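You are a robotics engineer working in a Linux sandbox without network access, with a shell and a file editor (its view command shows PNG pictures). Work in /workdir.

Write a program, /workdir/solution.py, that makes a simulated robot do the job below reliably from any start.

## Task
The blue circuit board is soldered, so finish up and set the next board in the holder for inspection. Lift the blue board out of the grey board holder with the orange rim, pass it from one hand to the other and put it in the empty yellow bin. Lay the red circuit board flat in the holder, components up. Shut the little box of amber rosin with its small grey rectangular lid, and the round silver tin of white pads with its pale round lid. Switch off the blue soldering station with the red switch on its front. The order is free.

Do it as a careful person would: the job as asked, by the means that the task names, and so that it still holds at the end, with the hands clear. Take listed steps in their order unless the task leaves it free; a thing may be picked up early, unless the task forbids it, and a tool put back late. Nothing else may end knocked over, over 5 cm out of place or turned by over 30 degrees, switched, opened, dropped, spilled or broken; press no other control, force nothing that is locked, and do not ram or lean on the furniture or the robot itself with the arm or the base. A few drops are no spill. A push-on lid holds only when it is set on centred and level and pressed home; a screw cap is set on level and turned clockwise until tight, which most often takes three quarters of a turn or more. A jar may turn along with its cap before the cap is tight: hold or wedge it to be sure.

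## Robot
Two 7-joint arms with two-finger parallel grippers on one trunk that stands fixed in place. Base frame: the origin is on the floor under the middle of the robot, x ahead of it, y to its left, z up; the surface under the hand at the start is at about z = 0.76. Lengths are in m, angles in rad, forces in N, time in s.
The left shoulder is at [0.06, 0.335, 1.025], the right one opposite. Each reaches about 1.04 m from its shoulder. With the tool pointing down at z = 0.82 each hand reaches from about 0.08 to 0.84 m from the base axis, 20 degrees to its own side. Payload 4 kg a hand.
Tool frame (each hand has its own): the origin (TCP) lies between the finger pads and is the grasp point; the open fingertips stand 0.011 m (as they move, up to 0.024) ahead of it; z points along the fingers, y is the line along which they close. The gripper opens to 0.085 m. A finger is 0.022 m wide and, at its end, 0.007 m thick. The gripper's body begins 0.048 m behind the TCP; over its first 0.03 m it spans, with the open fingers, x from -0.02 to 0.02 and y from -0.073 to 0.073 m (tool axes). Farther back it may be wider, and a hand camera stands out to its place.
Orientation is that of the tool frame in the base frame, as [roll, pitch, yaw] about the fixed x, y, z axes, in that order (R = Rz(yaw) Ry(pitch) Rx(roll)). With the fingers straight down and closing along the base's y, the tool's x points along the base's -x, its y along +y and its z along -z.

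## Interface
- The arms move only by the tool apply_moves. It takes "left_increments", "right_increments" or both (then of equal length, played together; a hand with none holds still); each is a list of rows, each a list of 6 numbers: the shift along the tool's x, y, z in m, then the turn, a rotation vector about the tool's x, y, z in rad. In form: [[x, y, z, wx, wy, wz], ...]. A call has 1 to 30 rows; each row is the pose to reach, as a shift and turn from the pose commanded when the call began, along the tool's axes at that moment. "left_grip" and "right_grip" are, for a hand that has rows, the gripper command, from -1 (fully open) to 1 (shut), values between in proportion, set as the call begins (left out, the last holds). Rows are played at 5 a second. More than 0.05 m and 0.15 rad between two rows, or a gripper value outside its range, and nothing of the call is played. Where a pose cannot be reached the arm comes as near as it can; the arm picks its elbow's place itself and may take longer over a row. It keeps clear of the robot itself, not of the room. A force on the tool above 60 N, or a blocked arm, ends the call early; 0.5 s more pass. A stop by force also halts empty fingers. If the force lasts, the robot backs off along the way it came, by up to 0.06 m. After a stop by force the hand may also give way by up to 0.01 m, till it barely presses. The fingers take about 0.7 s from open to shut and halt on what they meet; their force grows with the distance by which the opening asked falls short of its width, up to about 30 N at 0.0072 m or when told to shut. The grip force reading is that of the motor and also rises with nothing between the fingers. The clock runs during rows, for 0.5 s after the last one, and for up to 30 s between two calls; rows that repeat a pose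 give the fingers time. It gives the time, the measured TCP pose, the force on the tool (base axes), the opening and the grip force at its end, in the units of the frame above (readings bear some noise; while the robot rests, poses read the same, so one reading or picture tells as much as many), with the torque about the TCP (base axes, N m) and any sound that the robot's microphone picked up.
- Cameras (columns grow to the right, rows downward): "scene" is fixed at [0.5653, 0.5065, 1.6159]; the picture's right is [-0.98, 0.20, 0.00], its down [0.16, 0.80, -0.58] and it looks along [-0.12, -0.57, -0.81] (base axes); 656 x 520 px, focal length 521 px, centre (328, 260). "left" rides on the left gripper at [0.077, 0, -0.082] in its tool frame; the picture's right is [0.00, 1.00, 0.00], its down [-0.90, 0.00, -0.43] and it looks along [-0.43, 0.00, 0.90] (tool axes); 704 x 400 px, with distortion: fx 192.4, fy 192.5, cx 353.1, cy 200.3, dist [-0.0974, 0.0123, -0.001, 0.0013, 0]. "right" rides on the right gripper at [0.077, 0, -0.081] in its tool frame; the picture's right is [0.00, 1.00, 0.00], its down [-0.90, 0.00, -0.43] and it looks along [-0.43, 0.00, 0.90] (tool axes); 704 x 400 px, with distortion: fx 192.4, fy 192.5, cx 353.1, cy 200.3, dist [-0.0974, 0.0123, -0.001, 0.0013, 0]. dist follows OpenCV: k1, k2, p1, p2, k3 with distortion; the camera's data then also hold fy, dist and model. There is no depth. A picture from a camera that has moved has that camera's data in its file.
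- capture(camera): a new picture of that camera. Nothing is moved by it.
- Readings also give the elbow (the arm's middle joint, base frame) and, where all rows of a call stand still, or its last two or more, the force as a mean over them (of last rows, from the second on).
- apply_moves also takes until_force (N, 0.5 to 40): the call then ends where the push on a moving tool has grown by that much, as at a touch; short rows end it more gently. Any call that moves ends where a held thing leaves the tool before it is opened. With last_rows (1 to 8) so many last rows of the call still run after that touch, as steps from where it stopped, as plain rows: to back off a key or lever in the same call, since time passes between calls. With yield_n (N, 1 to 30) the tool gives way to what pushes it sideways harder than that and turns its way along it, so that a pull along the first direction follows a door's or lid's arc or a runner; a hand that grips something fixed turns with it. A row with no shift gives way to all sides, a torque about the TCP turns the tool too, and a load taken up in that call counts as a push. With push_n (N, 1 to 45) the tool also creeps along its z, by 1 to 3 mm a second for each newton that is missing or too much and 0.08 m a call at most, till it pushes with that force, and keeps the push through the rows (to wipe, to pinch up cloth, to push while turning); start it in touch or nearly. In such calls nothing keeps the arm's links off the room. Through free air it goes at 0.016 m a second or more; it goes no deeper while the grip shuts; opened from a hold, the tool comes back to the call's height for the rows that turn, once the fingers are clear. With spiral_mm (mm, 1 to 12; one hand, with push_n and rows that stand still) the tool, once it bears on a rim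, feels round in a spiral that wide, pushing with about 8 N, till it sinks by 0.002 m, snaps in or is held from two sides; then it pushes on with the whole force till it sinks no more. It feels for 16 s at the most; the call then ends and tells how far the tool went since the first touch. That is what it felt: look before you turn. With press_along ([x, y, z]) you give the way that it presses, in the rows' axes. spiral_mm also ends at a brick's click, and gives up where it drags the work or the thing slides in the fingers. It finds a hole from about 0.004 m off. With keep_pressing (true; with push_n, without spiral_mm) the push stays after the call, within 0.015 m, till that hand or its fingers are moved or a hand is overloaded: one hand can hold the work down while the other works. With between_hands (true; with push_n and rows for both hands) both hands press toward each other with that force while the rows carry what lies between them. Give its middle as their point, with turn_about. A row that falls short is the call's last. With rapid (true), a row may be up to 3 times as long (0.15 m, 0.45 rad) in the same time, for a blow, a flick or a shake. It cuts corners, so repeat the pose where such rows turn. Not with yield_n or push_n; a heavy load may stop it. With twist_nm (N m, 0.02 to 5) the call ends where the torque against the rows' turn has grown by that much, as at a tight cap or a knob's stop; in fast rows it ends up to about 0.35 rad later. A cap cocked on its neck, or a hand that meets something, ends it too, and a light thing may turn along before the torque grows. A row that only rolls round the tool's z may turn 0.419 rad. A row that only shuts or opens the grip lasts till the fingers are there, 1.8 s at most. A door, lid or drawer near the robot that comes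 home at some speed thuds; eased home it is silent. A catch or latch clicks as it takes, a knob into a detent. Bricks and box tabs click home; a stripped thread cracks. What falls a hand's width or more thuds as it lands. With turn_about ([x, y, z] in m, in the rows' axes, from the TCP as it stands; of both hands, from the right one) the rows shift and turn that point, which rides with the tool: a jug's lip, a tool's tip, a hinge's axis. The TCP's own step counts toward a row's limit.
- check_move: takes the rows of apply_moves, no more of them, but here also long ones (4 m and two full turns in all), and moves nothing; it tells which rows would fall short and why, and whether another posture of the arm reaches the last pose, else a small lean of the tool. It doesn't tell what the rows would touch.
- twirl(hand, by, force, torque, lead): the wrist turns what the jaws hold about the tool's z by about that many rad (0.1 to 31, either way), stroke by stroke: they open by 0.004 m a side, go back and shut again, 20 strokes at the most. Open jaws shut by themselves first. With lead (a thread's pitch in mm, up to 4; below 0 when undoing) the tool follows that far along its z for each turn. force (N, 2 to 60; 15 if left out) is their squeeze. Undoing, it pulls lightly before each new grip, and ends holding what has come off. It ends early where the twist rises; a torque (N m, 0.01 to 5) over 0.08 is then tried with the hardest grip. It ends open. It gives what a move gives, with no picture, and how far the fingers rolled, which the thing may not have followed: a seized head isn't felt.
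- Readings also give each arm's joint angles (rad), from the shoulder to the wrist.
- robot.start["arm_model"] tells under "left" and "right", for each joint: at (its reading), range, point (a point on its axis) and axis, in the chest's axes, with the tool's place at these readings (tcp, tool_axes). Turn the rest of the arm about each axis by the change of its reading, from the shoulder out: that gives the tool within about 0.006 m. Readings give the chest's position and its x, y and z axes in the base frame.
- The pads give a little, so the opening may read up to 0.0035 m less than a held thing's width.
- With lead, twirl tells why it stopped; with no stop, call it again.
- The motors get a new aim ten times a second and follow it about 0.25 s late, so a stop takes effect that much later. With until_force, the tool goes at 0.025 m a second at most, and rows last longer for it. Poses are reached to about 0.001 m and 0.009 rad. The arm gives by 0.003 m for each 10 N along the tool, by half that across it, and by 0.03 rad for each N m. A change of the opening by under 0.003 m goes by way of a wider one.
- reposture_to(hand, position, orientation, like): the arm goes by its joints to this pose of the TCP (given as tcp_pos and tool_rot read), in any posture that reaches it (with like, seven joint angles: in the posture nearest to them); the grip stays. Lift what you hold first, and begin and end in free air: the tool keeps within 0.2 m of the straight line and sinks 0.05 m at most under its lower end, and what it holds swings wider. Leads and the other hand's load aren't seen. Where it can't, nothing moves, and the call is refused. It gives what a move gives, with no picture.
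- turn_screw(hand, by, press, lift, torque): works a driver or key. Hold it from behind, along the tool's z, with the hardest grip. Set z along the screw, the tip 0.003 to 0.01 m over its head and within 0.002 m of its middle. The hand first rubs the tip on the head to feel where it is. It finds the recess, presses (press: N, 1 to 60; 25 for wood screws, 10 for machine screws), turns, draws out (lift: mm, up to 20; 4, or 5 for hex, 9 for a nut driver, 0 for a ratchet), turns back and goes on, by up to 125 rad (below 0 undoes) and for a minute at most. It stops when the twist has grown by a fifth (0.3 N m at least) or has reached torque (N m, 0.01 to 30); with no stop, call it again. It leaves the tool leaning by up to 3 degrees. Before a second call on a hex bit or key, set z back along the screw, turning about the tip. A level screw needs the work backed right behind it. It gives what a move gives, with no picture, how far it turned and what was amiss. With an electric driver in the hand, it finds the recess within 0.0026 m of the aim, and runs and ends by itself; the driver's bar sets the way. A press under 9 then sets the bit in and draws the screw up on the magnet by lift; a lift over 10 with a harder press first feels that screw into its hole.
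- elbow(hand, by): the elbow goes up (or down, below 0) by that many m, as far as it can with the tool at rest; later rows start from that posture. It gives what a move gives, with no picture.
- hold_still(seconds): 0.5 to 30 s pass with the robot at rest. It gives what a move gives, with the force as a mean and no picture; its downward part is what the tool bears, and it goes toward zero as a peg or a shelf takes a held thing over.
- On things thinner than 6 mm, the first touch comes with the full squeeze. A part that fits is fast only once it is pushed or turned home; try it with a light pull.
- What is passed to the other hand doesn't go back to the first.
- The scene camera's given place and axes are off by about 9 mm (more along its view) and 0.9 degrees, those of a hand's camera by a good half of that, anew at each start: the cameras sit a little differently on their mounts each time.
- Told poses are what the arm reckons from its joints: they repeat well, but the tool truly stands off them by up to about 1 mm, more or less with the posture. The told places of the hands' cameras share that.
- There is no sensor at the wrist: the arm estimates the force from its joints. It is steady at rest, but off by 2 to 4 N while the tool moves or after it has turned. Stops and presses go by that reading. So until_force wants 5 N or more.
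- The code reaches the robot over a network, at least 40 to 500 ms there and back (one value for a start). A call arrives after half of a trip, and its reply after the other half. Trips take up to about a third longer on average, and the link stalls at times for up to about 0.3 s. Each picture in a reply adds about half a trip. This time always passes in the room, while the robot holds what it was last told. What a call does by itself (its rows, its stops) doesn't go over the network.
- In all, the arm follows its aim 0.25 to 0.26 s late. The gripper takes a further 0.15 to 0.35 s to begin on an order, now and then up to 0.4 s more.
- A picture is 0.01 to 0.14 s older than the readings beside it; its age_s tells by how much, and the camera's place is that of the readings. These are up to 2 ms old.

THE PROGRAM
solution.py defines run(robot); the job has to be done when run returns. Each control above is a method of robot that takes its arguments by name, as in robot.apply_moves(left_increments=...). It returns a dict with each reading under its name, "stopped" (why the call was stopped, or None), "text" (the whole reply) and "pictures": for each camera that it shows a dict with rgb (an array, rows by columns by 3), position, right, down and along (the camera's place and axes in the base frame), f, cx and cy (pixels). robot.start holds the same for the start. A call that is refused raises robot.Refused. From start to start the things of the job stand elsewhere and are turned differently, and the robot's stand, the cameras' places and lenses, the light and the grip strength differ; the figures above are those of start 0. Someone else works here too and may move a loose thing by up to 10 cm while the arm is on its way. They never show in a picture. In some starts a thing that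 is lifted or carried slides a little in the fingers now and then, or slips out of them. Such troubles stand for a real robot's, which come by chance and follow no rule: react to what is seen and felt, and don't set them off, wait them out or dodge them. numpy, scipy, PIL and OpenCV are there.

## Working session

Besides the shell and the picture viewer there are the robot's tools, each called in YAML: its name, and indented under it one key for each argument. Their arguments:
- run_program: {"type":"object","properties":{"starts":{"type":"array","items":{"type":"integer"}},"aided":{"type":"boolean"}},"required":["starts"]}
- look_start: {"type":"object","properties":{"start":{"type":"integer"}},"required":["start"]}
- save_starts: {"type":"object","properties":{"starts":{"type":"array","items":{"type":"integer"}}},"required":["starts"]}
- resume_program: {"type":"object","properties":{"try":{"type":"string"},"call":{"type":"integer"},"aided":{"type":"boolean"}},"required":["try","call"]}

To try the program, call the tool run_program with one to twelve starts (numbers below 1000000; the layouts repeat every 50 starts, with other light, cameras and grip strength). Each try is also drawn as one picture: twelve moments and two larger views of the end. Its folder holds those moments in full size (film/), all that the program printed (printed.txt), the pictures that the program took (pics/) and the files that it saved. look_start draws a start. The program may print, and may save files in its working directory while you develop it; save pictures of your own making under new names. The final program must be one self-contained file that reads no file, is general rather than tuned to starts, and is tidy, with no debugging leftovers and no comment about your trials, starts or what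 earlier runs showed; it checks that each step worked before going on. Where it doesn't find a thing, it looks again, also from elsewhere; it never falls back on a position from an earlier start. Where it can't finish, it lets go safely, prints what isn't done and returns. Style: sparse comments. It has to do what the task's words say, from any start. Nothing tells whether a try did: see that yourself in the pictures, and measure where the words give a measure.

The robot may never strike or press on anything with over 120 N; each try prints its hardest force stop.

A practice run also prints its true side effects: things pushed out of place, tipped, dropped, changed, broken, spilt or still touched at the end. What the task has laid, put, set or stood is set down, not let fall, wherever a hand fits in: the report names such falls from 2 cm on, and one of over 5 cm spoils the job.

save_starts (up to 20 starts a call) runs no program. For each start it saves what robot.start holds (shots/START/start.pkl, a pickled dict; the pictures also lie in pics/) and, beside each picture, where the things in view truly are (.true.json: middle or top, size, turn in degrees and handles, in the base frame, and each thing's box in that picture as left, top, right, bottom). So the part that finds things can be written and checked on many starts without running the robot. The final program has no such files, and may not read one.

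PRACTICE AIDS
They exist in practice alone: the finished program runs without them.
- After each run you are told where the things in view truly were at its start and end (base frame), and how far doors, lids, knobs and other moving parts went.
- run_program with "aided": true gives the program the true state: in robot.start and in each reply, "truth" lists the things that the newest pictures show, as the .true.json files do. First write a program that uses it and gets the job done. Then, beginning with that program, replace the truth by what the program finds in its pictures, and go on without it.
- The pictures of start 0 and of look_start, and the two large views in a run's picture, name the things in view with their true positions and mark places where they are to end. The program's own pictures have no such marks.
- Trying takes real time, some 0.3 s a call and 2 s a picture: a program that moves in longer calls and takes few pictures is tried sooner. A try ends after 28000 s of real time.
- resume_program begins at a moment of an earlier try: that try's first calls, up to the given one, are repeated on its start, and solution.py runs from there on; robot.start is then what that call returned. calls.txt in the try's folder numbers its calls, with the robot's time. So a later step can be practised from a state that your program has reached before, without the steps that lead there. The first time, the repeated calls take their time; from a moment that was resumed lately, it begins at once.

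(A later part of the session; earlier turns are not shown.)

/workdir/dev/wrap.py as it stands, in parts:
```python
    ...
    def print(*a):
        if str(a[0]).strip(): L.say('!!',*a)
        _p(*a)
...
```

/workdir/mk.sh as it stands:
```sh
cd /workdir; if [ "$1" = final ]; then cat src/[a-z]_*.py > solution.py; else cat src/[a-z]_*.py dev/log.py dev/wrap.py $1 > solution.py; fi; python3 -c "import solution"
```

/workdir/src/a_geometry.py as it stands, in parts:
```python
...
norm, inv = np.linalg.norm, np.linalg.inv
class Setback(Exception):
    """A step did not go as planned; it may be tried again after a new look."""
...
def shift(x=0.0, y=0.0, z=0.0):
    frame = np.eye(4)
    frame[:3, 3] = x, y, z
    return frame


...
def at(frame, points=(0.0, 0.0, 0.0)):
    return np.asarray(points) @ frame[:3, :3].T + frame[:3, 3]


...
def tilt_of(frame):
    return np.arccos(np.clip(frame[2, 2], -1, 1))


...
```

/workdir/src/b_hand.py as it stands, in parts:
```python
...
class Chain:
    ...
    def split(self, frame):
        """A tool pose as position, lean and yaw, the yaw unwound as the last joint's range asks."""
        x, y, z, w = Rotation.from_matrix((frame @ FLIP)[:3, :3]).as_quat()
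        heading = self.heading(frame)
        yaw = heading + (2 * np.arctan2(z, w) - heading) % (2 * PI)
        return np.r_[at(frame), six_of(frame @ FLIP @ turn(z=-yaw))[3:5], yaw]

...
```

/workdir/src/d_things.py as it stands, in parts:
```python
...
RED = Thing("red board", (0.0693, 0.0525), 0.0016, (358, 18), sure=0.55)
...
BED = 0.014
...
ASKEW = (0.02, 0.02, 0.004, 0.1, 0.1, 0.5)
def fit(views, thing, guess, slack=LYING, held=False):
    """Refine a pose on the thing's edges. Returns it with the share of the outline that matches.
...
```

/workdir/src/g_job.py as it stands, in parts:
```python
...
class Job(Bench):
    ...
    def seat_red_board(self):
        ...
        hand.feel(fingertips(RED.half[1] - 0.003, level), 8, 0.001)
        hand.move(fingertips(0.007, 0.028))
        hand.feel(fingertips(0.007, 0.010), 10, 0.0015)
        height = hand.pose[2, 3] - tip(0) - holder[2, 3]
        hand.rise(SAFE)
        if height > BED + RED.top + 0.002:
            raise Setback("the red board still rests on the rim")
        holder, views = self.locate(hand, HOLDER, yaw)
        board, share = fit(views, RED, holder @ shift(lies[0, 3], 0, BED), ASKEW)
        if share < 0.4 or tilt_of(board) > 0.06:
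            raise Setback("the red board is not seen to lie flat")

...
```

View /workdir/runs/011_start0/film.png

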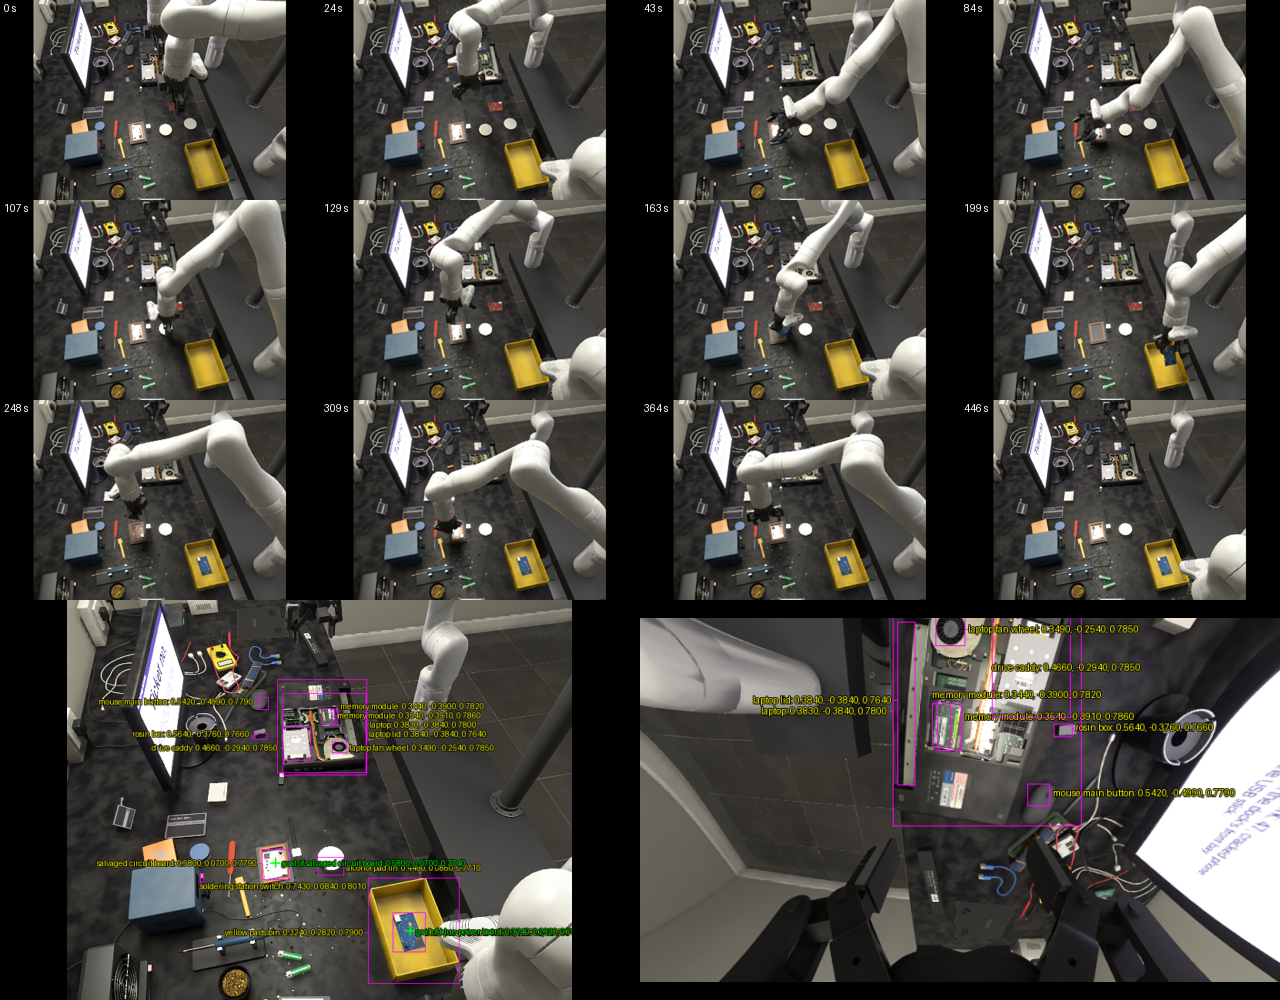

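```bash
cd /workdir && sed -n '95,215p' runs/011_start0/log.txt | grep -v '##' | cut -c1-190
```

```text
79 120s l rise<park<use<pass_blue_board 448.3 56.9 959.3 | 3.14 0.00 -0.00 F 0.8 0.6 0.1 w 85.3 q 1.1 0.5 0.8 1.6 -0.4 1.2 -0.2
80 124s l move<park<use<pass_blue_board 358.7 470.1 1018.4 | 3.14 -0.00 -1.64 F -0.2 -0.3 -0.4 w 85.3 q -0.1 0.1 0.4 1.9 -0.0 1.2 2.1
81 125s l move<park<use<pass_blue_board 360.2 469.9 1020.5 | 3.14 -0.00 -1.64 F 0.2 -0.1 -1.2 w 85.3 q -0.1 0.1 0.4 1.9 -0.0 1.2 2.1
82 129s r move<travel<inspect<locate 567.4 43.2 891.1 | -3.14 0.00 2.66 F -0.1 -0.8 -1.1 w 85.3 q 0.6 0.9 -0.2 0.9 0.1 1.3 1.9
83 PIC right look<look_past_load<inspect<locate<pick
84 130s r move<travel<inspect<locate 595.2 96.3 891.3 | 3.14 0.00 2.66 F 1.6 1.0 1.5 w 85.3 q 0.6 1.1 -0.2 0.6 0.1 1.5 1.9
85 PIC right look<look_past_load<inspect<locate<pick
86 133s r move<travel<pick<pass_blue_board 596.3 97.5 890.4 | 3.14 0.00 2.66 F 0.7 -0.1 0.9 w 18.3 q 0.6 1.1 -0.2 0.5 0.1 1.5 1.9
87 134s r move<travel<pick<pass_blue_board 596.7 97.3 836.4 | 3.14 0.00 2.66 F 0.1 0.4 0.7 w 18.3 q 0.6 1.1 -0.2 0.7 0.2 1.4 1.9
88 135s r move<travel<pick<pass_blue_board 595.1 97.6 834.4 | 3.14 0.00 2.66 F -1.6 -0.2 0.7 w 18.3 q 0.6 1.1 -0.2 0.7 0.2 1.4 1.9
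89 PIC right look<pick<pass_blue_board<bin_blue_board
90 136s r move<settle<pick<pass_blue_board 595.2 97.6 813.7 | 3.14 0.00 2.66 F -0.4 -1.0 0.5 w 18.3 q 0.6 1.1 -0.2 0.7 0.2 1.3 1.9
91 138s r feel<pick<pass_blue_board<bin_blue_board 595.3 97.6 804.2 | -3.14 0.00 2.66 F -0.6 1.0 0.7 w 18.3 q 0.6 1.2 -0.2 0.7 0.2 1.3 1.9
92 140s r grip<pick<pass_blue_board<bin_blue_board 595.4 97.7 804.7 | 3.14 0.00 2.66 F 0.7 0.8 1.9 w 8.1 q 0.6 1.2 -0.2 0.7 0.2 1.3 1.9
93 141s r move<pick<pass_blue_board<bin_blue_board 595.0 97.9 816.6 | 3.14 0.00 2.66 F 0.7 1.5 0.3 w 8.1 q 0.6 1.1 -0.2 0.7 0.2 1.3 1.9
94 142s r move<carry<pass_blue_board<bin_blue_board 595.0 97.7 829.4 | 3.14 0.00 2.66 F 0.1 -1.8 -0.1 w 8.1 q 0.6 1.1 -0.2 0.7 0.2 1.4 1.9
95 145s r move<carry<pass_blue_board<bin_blue_board 554.9 46.2 830.8 | 3.14 -0.00 1.62 F 1.1 1.8 1.6 w 0.0 q 0.7 0.9 0.0 1.1 -0.0 1.1 1.0 stopped in row 10 (right hand): the held thing left 
!! put the blue board in the bin: the right hand did not arrive (stopped in row 10 (right hand): the held thing left the tool; the commanded pose is now the measured one)
96 146s r rise<travel<inspect<locate 554.6 45.9 889.6 | 3.14 -0.00 1.62 F 1.6 -0.2 -0.4 w 0.0 q 0.7 0.9 0.0 1.0 -0.0 1.2 1.0
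97 148s r move<travel<inspect<locate 495.5 58.8 889.7 | 3.14 -0.00 1.09 F 2.7 2.5 1.4 w 85.3 q 0.8 0.8 0.2 1.2 -0.1 1.2 0.4
98 PIC right look<look_past_load<inspect<locate<pick
99 149s r move<travel<inspect<locate 549.1 30.5 889.2 | 3.14 -0.00 1.09 F -0.5 1.4 1.5 w 85.3 q 0.7 0.8 0.2 1.1 -0.1 1.2 0.5
100 PIC right look<look_past_load<inspect<locate<pick
101 152s r move<travel<inspect<locate 519.2 72.6 889.2 | 3.14 -0.00 1.09 F 1.2 2.4 3.3 w 85.3 q 0.8 0.8 0.2 1.1 -0.1 1.2 0.5
102 PIC right look<look_past_load<inspect<locate<pick
103 153s r move<travel<inspect<locate 573.1 44.2 889.1 | 3.14 -0.00 1.09 F 0.6 1.9 1.4 w 85.3 q 0.7 0.9 0.2 0.9 -0.1 1.3 0.5
104 PIC right look<look_past_load<inspect<locate<pick
105 157s r move<travel<pick<pass_blue_board 568.4 72.6 889.3 | 2.94 0.10 1.99 F -0.5 1.0 1.1 w 17.7 q 0.8 0.8 0.1 1.2 0.1 1.0 1.2
106 158s r move<travel<pick<pass_blue_board 568.8 73.1 845.4 | 2.94 0.10 1.99 F -1.0 0.6 0.6 w 17.7 q 0.8 0.9 0.1 1.2 0.1 0.9 1.2
107 PIC right look<pick<pass_blue_board<bin_blue_board
108 159s r move<settle<pick<pass_blue_board 569.1 72.9 824.6 | 2.94 0.10 1.99 F 0.7 0.6 -0.7 w 17.7 q 0.8 0.9 0.1 1.2 0.1 0.9 1.2
109 161s r feel<pick<pass_blue_board<bin_blue_board 568.6 72.9 815.7 | 2.94 0.10 1.99 F -0.7 0.3 0.3 w 17.7 q 0.8 0.9 0.1 1.2 0.2 0.9 1.2
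110 162s r grip<pick<pass_blue_board<bin_blue_board 568.5 72.8 815.6 | 2.94 0.10 1.99 F -2.0 1.6 1.4 w 8.1 q 0.8 0.9 0.1 1.2 0.2 0.9 1.2
111 164s r move<pick<pass_blue_board<bin_blue_board 568.7 73.0 828.0 | 2.94 0.10 1.99 F 0.1 0.4 -0.4 w 8.1 q 0.8 0.9 0.1 1.2 0.2 0.9 1.2
112 165s r move<carry<pass_blue_board<bin_blue_board 568.2 73.1 844.8 | 2.94 0.10 1.99 F -0.5 -0.9 1.9 w 8.1 q 0.8 0.9 0.1 1.2 0.2 0.9 1.2
113 170s r move<carry<pass_blue_board<bin_blue_board 475.1 -58.8 834.7 | 3.14 -0.00 -0.48 F -0.1 1.5 0.8 w 8.1 q 0.9 0.7 0.6 1.6 -0.5 0.9 -0.6
114 PIC right look<pass_blue_board<bin_blue_board
115 174s l move<travel<pass_blue_board<bin_blue_board 499.0 45.7 890.2 | 3.13 -0.95 -1.62 F -0.4 -0.1 0.2 w 68.5 q 0.0 0.7 -0.1 1.8 -1.2 1.0 2.4
116 175s l move<travel<pass_blue_board<bin_blue_board 498.7 45.7 845.9 | 3.13 -0.95 -1.62 F -0.2 -1.0 0.1 w 68.5 q 0.0 0.8 -0.1 1.8 -1.2 1.0 2.5
117 PIC right look<pass_blue_board<bin_blue_board
118 PIC left look<pass_blue_board<bin_blue_board
119 179s l feel<pass_blue_board<bin_blue_board 496.8 -1.4 811.9 | 3.13 -0.95 -1.62 F 0.4 1.1 -0.3 w 68.5 q 0.1 0.9 -0.1 1.8 -1.3 0.9 2.6
120 181s l grip<pass_blue_board<bin_blue_board 497.2 -0.9 811.6 | 3.13 -0.95 -1.62 F -1.4 2.2 -0.3 w 46.5 q 0.1 0.9 -0.1 1.8 -1.3 0.9 2.6
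121 183s r grip<let_go<pass_blue_board<bin_blue_board 474.9 -58.9 834.8 | 3.14 -0.00 -0.48 F -1.6 2.8 3.2 w 19.5 q 0.9 0.7 0.6 1.6 -0.5 0.9 -0.6
122 184s r let_go<pass_blue_board<bin_blue_board 474.7 -58.6 865.4 | -3.14 -0.01 -0.48 F -2.1 1.0 1.6 w 19.5 q 1.0 0.7 0.6 1.6 -0.4 1.0 -0.7
123 185s r move<pass_blue_board<bin_blue_board 470.0 -138.8 894.4 | -3.14 -0.00 -0.48 F -0.5 0.9 1.0 w 19.5 q 0.9 0.6 0.7 1.7 -0.4 1.0 -0.5
124 187s r rise<park<use<bin_blue_board 470.2 -139.2 959.8 | -3.14 0.00 -0.48 F -0.2 0.0 1.6 w 19.5 q 0.9 0.5 0.7 1.6 -0.3 1.2 -0.6
125 191s r move<park<use<bin_blue_board 379.4 -450.3 1019.9 | -3.14 0.00 1.64 F 0.1 2.1 2.0 w 19.5 q 0.1 0.1 0.6 1.8 -0.1 1.2 2.1
126 193s l move<carry<bin_blue_board 497.5 -1.2 867.3 | 3.13 -0.95 -1.62 F 0.6 1.0 1.1 w 46.5 q 0.1 0.8 -0.1 1.8 -1.3 0.9 2.5
127 199s l move<carry<bin_blue_board 321.3 262.4 910.6 | 3.13 -0.24 1.58 F -0.6 1.3 -0.5 w 45.9 q 1.5 0.4 1.3 2.2 -0.2 0.9 -1.7
128 200s l move<carry<bin_blue_board 323.5 262.5 911.8 | 3.14 -0.25 1.58 F -1.0 0.5 0.0 w 45.9 q 1.5 0.4 1.3 2.2 -0.2 0.9 -1.7
129 201s l move<carry<bin_blue_board 323.8 262.2 881.1 | 3.14 -0.25 1.58 F -0.2 1.9 -0.3 w 45.9 q 1.4 0.5 1.2 2.2 -0.2 0.8 -1.6
130 PIC left look<confirm<bin_blue_board
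131 203s l move<carry<bin_blue_board 324.0 265.9 881.8 | -3.13 -0.21 1.59 F 0.2 1.7 0.1 w 45.9 q 1.3 0.4 1.2 2.3 -0.3 0.8 -1.6
132 206s l feel<bin_blue_board 323.5 265.9 821.1 | -3.13 -0.21 1.59 F -0.2 -0.3 0.4 w 45.9 q 1.1 0.6 1.0 2.3 -0.5 0.6 -1.4
133 208s l feel<bin_blue_board 323.7 265.5 819.1 | -3.14 -0.21 1.59 F 1.0 0.6 1.0 w 45.9 q 1.1 0.6 1.0 2.3 -0.5 0.6 -1.4 stopped in row 4 (left hand): the force on the tool changed by as muc
134 209s l grip<let_go<bin_blue_board 323.3 265.6 819.1 | -3.14 -0.21 1.59 F 0.3 0.6 0.1 w 56.7 q 1.1 0.6 1.0 2.3 -0.5 0.6 -1.4
135 211s l let_go<bin_blue_board 323.4 266.1 848.9 | -3.14 -0.21 1.59 F 0.1 0.5 -1.5 w 56.7 q 1.2 0.5 1.1 2.3 -0.4 0.7 -1.5
136 212s l rise<travel<inspect<bin_blue_board 323.4 266.2 890.0 | -3.14 -0.21 1.59 F 0.4 -0.2 -1.8 w 56.7 q 1.4 0.4 1.2 2.3 -0.2 0.8 -1.6
137 213s l move<travel<inspect<bin_blue_board 295.4 280.6 889.8 | 3.14 0.00 1.59 F 1.0 0.1 -0.8 w 84.9 q 1.3 0.2 1.2 2.4 -0.2 0.7 -1.4
138 PIC left look<look_past_load<inspect<bin_blue_board
139 214s l move<travel<inspect<bin_blue_board 355.0 282.5 889.5 | -3.14 0.00 1.59 F 0.5 0.5 -1.3 w 84.9 q 1.0 0.3 1.1 2.2 -0.4 0.8 -1.2
140 PIC left look<look_past_load<inspect<bin_blue_board
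141 217s l move<travel<inspect<locate 344.3 -23.6 891.3 | -3.14 0.01 0.85 F 1.0 -0.1 0.8 w 84.9 q 1.4 0.6 0.8 1.7 -0.5 1.0 -1.3
142 PIC left look<look_past_load<inspect<locate<pick
143 219s l move<travel<inspect<locate 389.9 -62.0 891.1 | -3.14 0.01 0.85 F 0.5 0.1 -0.9 w 84.9 q 1.3 0.7 0.7 1.5 -0.5 1.1 -1.3
144 PIC left look<look_past_load<inspect<locate<pick
145 221s l move<travel<pick<lean_red_board 390.6 -63.6 891.1 | -3.14 0.01 0.85 F 1.0 0.3 -0.9 w 17.7 q 1.3 0.7 0.7 1.5 -0.5 1.1 -1.3
146 222s l move<travel<pick<lean_red_board 390.1 -63.3 821.7 | -3.14 0.01 0.85 F -0.1 0.0 -0.3 w 17.7 q 1.3 0.8 0.7 1.6 -0.6 1.0 -1.2
147 PIC left look<pick<lean_red_board<seat_red_board
148 224s l move<settle<pick<lean_red_board 390.3 -63.9 800.7 | -3.14 0.01 0.85 F 0.7 0.2 -0.6 w 17.7 q 1.2 0.8 0.6 1.6 -0.6 0.9 -1.2
149 225s l settle<pick<lean_red_board<seat_red_board 389.5 -63.7 800.7 | -3.14 0.01 0.85 F 0.5 0.0 -0.6 w 17.7 q 1.2 0.8 0.6 1.6 -0.6 0.9 -1.2
150 227s l settle<pick<lean_red_board<seat_red_board 389.8 -64.5 801.0 | -3.14 0.01 0.85 F -0.6 -0.1 -0.6 w 17.7 q 1.3 0.8 0.7 1.6 -0.6 0.9 -1.2
151 228s l feel<pick<lean_red_board<seat_red_board 390.3 -64.8 791.5 | -3.14 0.01 0.85 F 0.8 -0.7 0.1 w 17.7 q 1.2 0.8 0.6 1.6 -0.6 0.9 -1.2
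152 230s l grip<pick<lean_red_board<seat_red_board 390.4 -64.9 791.8 | -3.14 0.01 0.85 F 1.2 -0.6 -0.1 w 8.1 q 1.2 0.8 0.6 1.6 -0.6 0.9 -1.2
153 231s l move<pick<lean_red_board<seat_red_board 390.4 -64.2 804.1 | -3.14 0.01 0.85 F 1.7 -0.3 0.4 w 8.1 q 1.3 0.8 0.7 1.6 -0.6 0.9 -1.2
154 232s l move<carry<lean_red_board<seat_red_board 390.3 -64.0 833.0 | -3.14 0.01 0.85 F 1.1 -0.4 0.0 w 8.1 q 1.3 0.8 0.7 1.6 -0.6 1.0 -1.3
155 236s l move<carry<lean_red_board<seat_red_board 512.5 79.7 835.9 | 3.08 0.09 -0.61 F 0.3 0.7 -0.1 w 8.1 q 0.6 0.8 0.3 1.4 -0.3 1.1 0.3
156 PIC left look<confirm<lean_red_board<seat_red_board
157 238s l move<carry<lean_red_board<seat_red_board 562.0 44.5 836.3 | 3.08 0.09 -0.61 F 0.5 0.7 -1.1 w 8.1 q 0.6 0.9 0.3 1.2 -0.3 1.2 0.3
158 239s l move<carry<lean_red_board<seat_red_board 562.2 44.6 827.2 | 3.08 0.09 -0.61 F 0.5 0.8 0.0 w 8.1 q 0.6 0.9 0.3 1.2 -0.3 1.2 0.3
159 PIC left look<lean_red_board<seat_red_board
160 240s l move<settle<lean_red_board<seat_red_board 562.4 45.1 820.0 | 3.09 0.09 -0.63 F 0.6 -0.2 0.2 w 8.1 q 0.6 0.9 0.3 1.2 -0.3 1.2 0.3
161 242s l settle<lean_red_board<seat_red_board 561.8 44.3 820.0 | 3.09 0.09 -0.63 F 1.7 0.4 0.2 w 8.1 q 0.6 0.9 0.3 1.2 -0.3 1.2 0.3
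162 244s l feel<lean_red_board<seat_red_board 562.4 43.5 810.2 | 3.09 0.09 -0.63 F -0.9 0.3 3.1 w 8.1 q 0.6 0.9 0.3 1.2 -0.3 1.2 0.3
163 246s l grip<let_go<lean_red_board<seat_red_board 562.0 43.9 808.2 | 3.09 0.09 -0.63 F -0.4 -0.4 -0.4 w 19.5 q 0.6 0.9 0.3 1.2 -0.3 1.2 0.3
164 247s l let_go<lean_red_board<seat_red_board 561.4 44.0 838.0 | 3.09 0.09 -0.63 F -1.1 -0.8 0.1 w 19.5 q 0.6 0.9 0.3 1.2 -0.3 1.2 0.3
165 248s l rise<travel<inspect<locate 561.2 43.9 890.4 | 3.09 0.09 -0.63 F 0.3 -1.2 -0.1 w 19.5 q 0.6 0.8 0.3 1.1 -0.3 1.3 0.3
166 251s l move<travel<inspect<locate 610.0 69.2 890.3 | -3.14 0.00 -1.57 F -0.5 -0.3 0.8 w 85.3 q 0.5 0.8 0.1 1.1 -0.1 1.2 1.2
167 PIC left look<look_past_load<inspect<locate<seat_red_board
168 252s l move<travel<inspect<locate 549.7 69.2 889.9 | -3.14 0.00 -1.57 F -1.2 -1.2 0.0 w 85.3 q 0.5 0.7 0.1 1.3 -0.1 1.1 1.1
169 PIC left look<look_past_load<inspect<locate<seat_red_board
170 254s l move<travel<seat_red_board 550.9 69.3 889.6 | 3.14 0.00 -1.56 F -1.1 -0.4 -0.2 w 0.0 q 0.5 0.7 0.1 1.3 -0.1 1.1 1.1
171 256s l move<travel<seat_red_board 550.4 69.0 812.1 | 3.14 0.00 -1.56 F -0.8 0.4 -1.5 w 0.0 q 0.5 0.8 0.1 1.4 -0.1 0.9 1.1
172 259s l feel<seat_red_board 551.2 68.8 805.3 | 3.14 0.00 -1.56 F 0.4 -0.1 1.8 w 0.0 q 0.5 0.8 0.1 1.4 -0.1 0.9 1.1 stopped in row 12 (left hand): the force on the tool changed by as much 
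173 260s l move<seat_red_board 541.2 69.9 808.4 | 3.14 0.00 -1.57 F 0.7 -0.3 0.7 w 0.0 q 0.5 0.8 0.1 1.4 -0.1 0.9 1.1
```

```bash
cd /workdir && python3 - <<'E'
s=open('src/g_job.py').read()
s=s.replace("""        board, share = fit(views, RED, holder @ shift(lies[0, 3], 0, BED), ASKEW)
        if share < 0.4 or tilt_of(board) > 0.06:
            raise Setback("the red board is not seen to lie flat")""","""        board, share = fit(views, RED, holder @ shift(lies[0, 3], 0, BED))
        if share < 0.4 or abs(at(inv(holder) @ board)[1]) > 0.0015:
            raise Setback("the red board is not seen in the pocket")""")
open('src/g_job.py','w').write(s)
E
sh mk.sh; cat rel.py; python3 rel.py; tail -32 runs/011_start0/log.txt | head -22 | cut -c1-170
```

```text
from summ import *
import cv2
S=sorted(int(p.split('/')[1]) for p in glob.glob('shots/*'))
A={s:truth(s) for s in S}
fixed={}
for s in S:
    T=A[s]
    o=np.array(T['board holder bed']['top'][:2])-[0.58,0.07]
    row=[]
    for n in ('rosin box','alcohol pad tin','salvaged circuit board','yellow parts bin'):
        t=T.get(n)
        row.append('%6.3f %6.3f %5d'%(*(np.array(t['centre'][:2])-o),t['yaw']) if t else '  none             ')
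    print('%2d'%s,o.round(2),T['board holder bed']['yaw'],T['board holder bed']['top'][2],' | '.join(row))
    for n,t in T.items():
        if 'centre' in t: fixed.setdefault(n,set()).add((tuple((np.array(t['centre'])-[*o,0]).round(3).tolist()),tuple(t.get('size',())),t.get('yaw')))
for n,v in sorted(fixed.items()):
    if len(v)<6: print(n,v)
 0 [0. 0.] -90.0 0.774  0.562 -0.375    11 |  0.448  0.087    40 |  0.366 -0.043   174 |  0.324  0.282     0
 1 [0. 0.] -90.0 0.774  0.546 -0.115   -34 |  0.302 -0.083    78 |  0.415 -0.046   -75 |  0.338  0.214    64
 2 [0.05 0.05] -90.0 0.774  0.631 -0.250  -100 |  0.322  0.001   167 |  0.432  0.099  -123 |  0.304  0.423  -178
 3 [0.   0.05] -90.0 0.774  0.638 -0.139    88 |  0.405  0.105   124 |  0.379 -0.017   -77 |  0.394  0.276   175
 4 [0. 0.] -90.0 0.774  0.665 -0.079    38 |  0.323 -0.012   -21 |  0.456 -0.042   -36 |  0.418  0.254   -12
 5 [0.05 0.05] -90.0 0.774  0.872 -0.238  -145 |  0.427  0.100    56 |  0.437 -0.027   166 |  0.320  0.294    12
 6 [0. 0.] -90.0 0.774  0.637 -0.407   -22 |  0.450  0.108    77 |  0.397 -0.024   -66 |  0.391  0.297   -74
 7 [-0.05  0.05] -90.0 0.774  0.571 -0.350   147 |  0.435  0.091    93 |  0.296 -0.024  -128 |  0.391  0.313  -112
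 8 [0.   0.05] -90.0 0.774  0.553 -0.232   -70 |  0.313  0.150  -174 |  0.361 -0.084   164 |  0.339  0.271    98
 9 [-0.05  0.05] -90.0 0.774  0.897 -0.348   -97 |  0.435  0.043   -75 |  0.442 -0.048   -30 |  0.390  0.205    98
10 [0.   0.05] -90.0 0.774  0.583 -0.192  -163 |  0.285 -0.024   -57 |  0.382 -0.049     8 |  0.379  0.260     6
11 [0.  0.1] -90.0 0.774  0.609 -0.171  -150 |  0.394  0.069   104 |  0.420 -0.037   -86 |  0.414  0.235   176
12 [-0.05  0.05] -90.0 0.774  0.864 -0.231   102 |  0.315 -0.009    48 |  0.438 -0.097   127 |  0.321  0.269   -29
13 [0.  0.1] -90.0 0.774  0.592 -0.425  -159 |  0.490  0.218  -132 |  0.332 -0.090   -20 |  0.326  0.239    70
14 [0.   0.05] -90.0 0.774  0.623 -0.204  -145 |  0.417  0.029    96 |  0.326 -0.042     9 |  0.443  0.190     4
15 [0. 0.] -90.0 0.774  0.607 -0.192  -131 |  0.308 -0.053    46 |  0.410 -0.053    25 |  0.413  0.215   -85
16 [-0.05  0.05] -90.0 0.774  0.636 -0.295  -100 |  0.300 -0.037   107 |  0.401  0.006    76 |  0.417  0.230   129
17 [0.   0.05] -90.0 0.774  0.805 -0.205   -99 |  0.419  0.018   113 |  0.308 -0.048   -39 |  0.375  0.302    31
18 [0.   0.05] -90.0 0.774  0.602 -0.157   -60 |  0.349  0.224   102 |  0.313 -0.009   -31 |  0.318  0.388  -167
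19 [-0.05  0.1 ] -90.0 0.774  0.613 -0.413   164 |  0.317 -0.006   -98 |  0.461 -0.091    82 |  0.374  0.211   -46
20 [0.   0.05] -90.0 0.774  0.698 -0.068  -175 |  0.423  0.099   102 |  0.460 -0.023   -85 |  0.406  0.296    90
21 [-0.05  0.05] -90.0 0.774  0.890 -0.357   -26 |  0.315 -0.073    54 |  0.449 -0.063    70 |  0.329  0.293    59
22 [0.   0.05] -90.0 0.774  0.612 -0.425  -148 |  0.289 -0.065  -106 |  0.439  0.019    96 |  0.348  0.244  -112
23 [0.   0.05] -90.0 0.774  0.566 -0.192   168 |  0.353 -0.033   157 |  0.460 -0.053   113 |  0.334  0.281   -42
24 [-0.05  0.05] -90.0 0.774  0.817 -0.171  -165 |  0.451  0.090    57 |  0.462 -0.039   175 |  0.377  0.278   -57
25 [-0.05  0.  ] -90.0 0.774  0.696 -0.110   179 |  0.400 -0.023  -128 |  0.295 -0.052   161 |  0.311  0.277   169
26 [0. 0.] -90.0 0.774  0.814 -0.239   -34 |  0.303 -0.037  -107 |  0.452 -0.096   -22 |  0.434  0.314  -179
27 [0.  0.1] -90.0 0.774  0.795 -0.169  -177 |  0.414  0.097   148 |  0.414 -0.023    83 |  0.391  0.281   116
28 [0.05 0.  ] -90.0 0.774  0.579 -0.170   102 |  0.435  0.032    53 |  0.318 -0.041   -94 |  0.419  0.233     9
29 [-0.05  0.  ] -90.0 0.774  0.661 -0.092     1 |  0.443  0.104   100 |  0.456 -0.083  -121 |  0.353  0.272  -165
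30 [0.05 0.05] -90.0 0.774  0.900 -0.291    59 |  0.295 -0.047  -158 |  0.433 -0.088     6 |  0.391  0.245   -12
31 [0. 0.] -90.0 0.774  0.777 -0.205    55 |  0.454  0.064   114 |  0.324 -0.042   176 |  0.347  0.196    90
32 [0.05 0.1 ] -90.0 0.774  0.612 -0.341   -12 |  0.431  0.116   -46 |  0.381 -0.001   -18 |  0.374  0.287   -79
33 [0.05 0.1 ] -90.0 0.774  0.630 -0.332    62 |  0.363  0.005    83 |  0.343 -0.079   172 |  0.332  0.179   -93
34 [0.05 0.05] -90.0 0.774  0.596 -0.419    31 |  0.458  0.009  -131 |  0.332 -0.020   -93 |  0.373  0.294   164
35 [-0.05  0.1 ] -90.0 0.774  0.682 -0.095   -17 |  0.303 -0.075  -145 |  0.439  0.010   -86 |  0.355  0.276  -117
36 [0.   0.05] -90.0 0.774  0.781 -0.171    -2 |  0.339 -0.020   -94 |  0.394  0.109  -164 |  0.417  0.252   -85
37 [0.   0.05] -90.0 0.774  0.599 -0.162    83 |  0.443  0.088  -145 |  0.285 -0.025   118 |  0.332  0.386   170
38 [0.  0.1] -90.0 0.774  0.873 -0.196   -77 |  0.457  0.014   -56 |  0.334 -0.008  -178 |  0.334  0.277   -42
39 [0.   0.05] -90.0 0.774  0.643 -0.300    52 |  0.442  0.120   135 |  0.376 -0.025  -149 |  0.300  0.381   180
alcohol tin lid {((0.32, 0.07, 0.761), (0.063, 0.063, 0.003), -90.0)}
ashtray collar {((0.72, -0.361, 0.847), (0.083, 0.083, 0.013), -102.0)}
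battery lock slider {((0.309, -0.231, 0.791), (), None)}
blue power board {((0.58, 0.07, 0.779), (0.076, 0.046, 0.011), -90.0)}
board holder {((0.58, 0.07, 0.77), (0.11, 0.08, 0.02), -90.0)}
brass wool {((0.69, 0.313, 0.779), (), None)}
brass wool tip cleaner {((0.69, 0.313, 0.773), (0.064, 0.062, 0.026), -90.0)}
card reader {((0.526, -0.19, 0.764), (0.038, 0.014, 0.008), 77.0)}
cell charger {((0.68, 0.39, 0.776), (0.072, 0.1, 0.032), -90.0)}
drive caddy {((0.467, -0.294, 0.785), (0.123, 0.071, 0.011), -96.0), ((0.466, -0.294, 0.785), (0.123, 0.071, 0.011), -96.0)}
dust brush {((0.524, 0.008, 0.765), (0.137, 0.022, 0.01), 90.0), ((0.524, 0.009, 0.765), (0.137, 0.022, 0.01), 90.0)}
hard drive {((0.568, 0.396, 0.764), (0.1, 0.07, 0.009), -11.0)}
iron cord {((0.62, 0.195, 0.771), (), None)}
iron heat dial {((0.733, 0.124, 0.8), (), None)}
iron stand {((0.7, 0.24, 0.786), (0.064, 0.15, 0.052), -90.0)}
laptop {((0.383, -0.384, 0.78), (0.376, 0.238, 0.022), -96.0)}
laptop fan wheel {((0.349, -0.254, 0.785), (), None)}
laptop lid {((0.384, -0.384, 0.764), (), None)}
memory module {((0.354, -0.391, 0.786), (0.068, 0.03, 0.003), -96.0)}
monitor panel {((0.796, -0.393, 0.95), (), None)}
paste spreader {((0.66, 0.13, 0.764), (0.1, 0.018, 0.008), -82.0)}
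rechargeable cell {((0.578, 0.281, 0.767), (0.014, 0.05, 0.014), -113.0), ((0.566, 0.314, 0.767), (0.014, 0.05, 0.014), -82.0)}
rosin box lid {((0.59, -0.28, 0.762), (0.034, 0.017, 0.004), -90.0)}
screw carton lid {((0.699, -0.17, 0.777), (0.062, 0.048, 0.002), -98.0)}
small screw carton {((0.699, -0.17, 0.768), (0.06, 0.046, 0.016), -98.0)}
solder reel {((0.45, 0.463, 0.793), (0.078, 0.051, 0.066), -90.0), ((0.45, 0.464, 0.793), (0.078, 0.051, 0.066), -90.0)}
soldering iron {((0.706, 0.24, 0.803), (0.015, 0.178, 0.015), -90.0)}
soldering station switch {((0.743, 0.084, 0.803), (), None)}
285 417s r move<carry<shut<shut_rosin 585.5 -359.1 825.2 | -3.14 0.00 -2.30 F 1.0 1.6 0.0 w 17.0 q 0.6 1.1 1.2 1.6 -1.0 1.3 -1.5
286 419s r move<carry<shut<shut_rosin 585.3 -372.0 824.6 | -3.14 0.00 -2.95 F 1.9 -0.6 0.1 w 17.0 q 0.6 1.1 1.3 1.6 -1.1 1.4 -2.1
287 PIC right look<confirm<shut<shut_rosin
  ## slid [-0.  -0.1  0. ] [ 1.3  0.  -0.1]
  ## held rosin lid 584.2 -372.5 799.7 yaw -168.8 tilt 0.4 ERR 0.2 -0.5 -0.3 yaw 0.2 truetilt 0 shares [0.97, 0.94, 0.97, 0.34, 0.0]
  ## fit:confirm rosin box 562.4 -375.5 760.0 yaw 11.5 tilt 0.0 ERR 0.4 -0.5 0.5 yaw 0.5 truetilt 0 shares [1.0]
288 420s r move<carry<shut<shut_rosin 562.9 -375.1 824.2 | -3.14 0.00 -2.95 F 0.6 -1.0 0.2 w 17.0 q 0.6 1.1 1.3 1.6 -1.1 1.3 -2.0
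289 422s r move<settle<shut<shut_rosin 563.1 -375.3 803.7 | -3.14 0.00 -2.95 F 0.8 -1.1 1.1 w 17.0 q 0.6 1.1 1.3 1.7 -1.1 1.3 -2.0
290 423s r settle<shut<shut_rosin 563.5 -374.8 803.8 | -3.14 0.00 -2.95 F -0.3 -0.8 0.5 w 17.0 q 0.6 1.1 1.3 1.6 -1.1 1.3 -2.0
291 426s r feel<shut<shut_rosin 563.8 -375.0 799.1 | -3.14 0.00 -2.95 F 0.6 0.5 -0.4 w 16.7 q 0.6 1.1 1.3 1.7 -1.1 1.3 -2.0 stopped in row 9 (right hand): the force on th
292 428s r press<shut<shut_rosin 564.8 -375.2 797.6 | -3.14 0.01 -2.95 F -0.5 0.8 16.5 w 16.7 q 0.6 1.1 1.3 1.7 -1.1 1.3 -2.0 heard: snap
293 430s r grip<let_go<shut<shut_rosin 564.7 -375.1 798.1 | -3.14 0.01 -2.95 F 1.0 1.1 -1.4 w 27.9 q 0.6 1.1 1.3 1.7 -1.1 1.3 -2.0
294 432s r let_go<shut<shut_rosin 563.6 -374.9 819.4 | -3.14 -0.00 -2.95 F 0.8 -1.0 -0.2 w 27.9 q 0.6 1.1 1.3 1.6 -1.1 1.3 -2.0
295 433s r rise<travel<inspect<shut 563.6 -374.8 889.8 | -3.14 -0.00 -2.95 F 0.5 -0.3 -0.1 w 27.9 q 0.6 1.0 1.4 1.6 -1.0 1.4 -2.1
296 434s r move<travel<inspect<shut 579.4 -400.8 889.6 | -3.14 0.00 -2.54 F 0.8 0.5 1.2 w 85.3 q 0.5 1.0 1.3 1.5 -0.9 1.4 -1.7
297 PIC right look<look_past_load<inspect<shut<shut_rosin
298 436s r move<travel<inspect<shut 545.6 -350.6 889.6 | -3.14 -0.00 -2.54 F 1.3 -0.5 -0.8 w 84.9 q 0.7 0.9 1.3 1.6 -0.9 1.4 -1.7
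299 PIC right look<look_past_load<inspect<shut<shut_rosin
  ## fit:shut rosin lid 563.4 -376.7 773.1 yaw 10.9 tilt 0.0 ERR -0.6 -0.7 0.1 yaw -0.1 truetilt 0 shares [1.0]
300 437s r rise<park 545.0 -351.0 959.7 | -3.14 -0.00 -2.54 F 1.9 0.2 -1.4 w 85.3 q 0.7 0.8 1.4 1.5 -0.8 1.5 -1.8
301 444s r move<park 394.7 -441.9 1014.6 | 3.14 -0.00 1.26 F 2.8 0.0 -0.5 w 84.9 q 0.3 0.2 0.7 1.8 -0.1 1.2 1.7
302 446s r move<park 380.2 -450.7 1019.8 | 3.14 -0.00 1.65 F 0.5 0.6 0.6 w 84.9 q 0.2 0.1 0.6 1.8 -0.1 1.2 2.1
```

```bash
cd /workdir && cat > res.py <<'E'
import sys,glob,re,ast,numpy as np
for n in sys.argv[1:]:
  for d in sorted(glob.glob(f'runs/{int(n):03d}_*')):
    try: L=open(d+'/log.txt').read().split('\n')
    except OSError: print(d,open(d+'/printed.txt').read().strip()); continue
    T={}; last=''
    out=[]
    for l in L:
        m=re.match(r'   TRUE (.*?) (\[\[.*)',l)
        if m: T[m[1]]=ast.literal_eval(m[2])
        if re.match(r'\d+ \d+s',l): last=' '.join(l.split()[:2])
        if l.startswith('!!'): out.append(f'    [{last}] '+l[3:150])
        if 'Error' in l: out.append('    '+l)
    c=lambda k:np.array(T[k][0]) if k in T else np.full(3,np.nan)
    r=lambda v:' '.join('%.0f'%(x*1000) for x in v)
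    print(d[5:],last,'| blue',r(c('blue power board')-c('yellow parts bin')),'| red',r(c('salvaged circuit board')-c('board holder')),T['salvaged circuit board'][2],'| tin',r(c('alcohol tin lid')-c('alcohol pad tin')),'| rosin',r(c('rosin box lid')-c('rosin box')),'| sw',T['soldering station switch'][4])
    if out: print('\n'.join(out))
E
python3 res.py 11 | head -3
```

```text
011_start0 302 446s | blue -3 -1 -21 | red 0 0 9 0 | tin 0 0 14 | rosin 0 0 9 | sw -12.0
    [95 145s] put the blue board in the bin: the right hand did not arrive (stopped in row 10 (right hand): the held thing left the tool; the commanded pose is n
    [181 272s] lay the red board in the holder: the red board is not seen to lie flat
```

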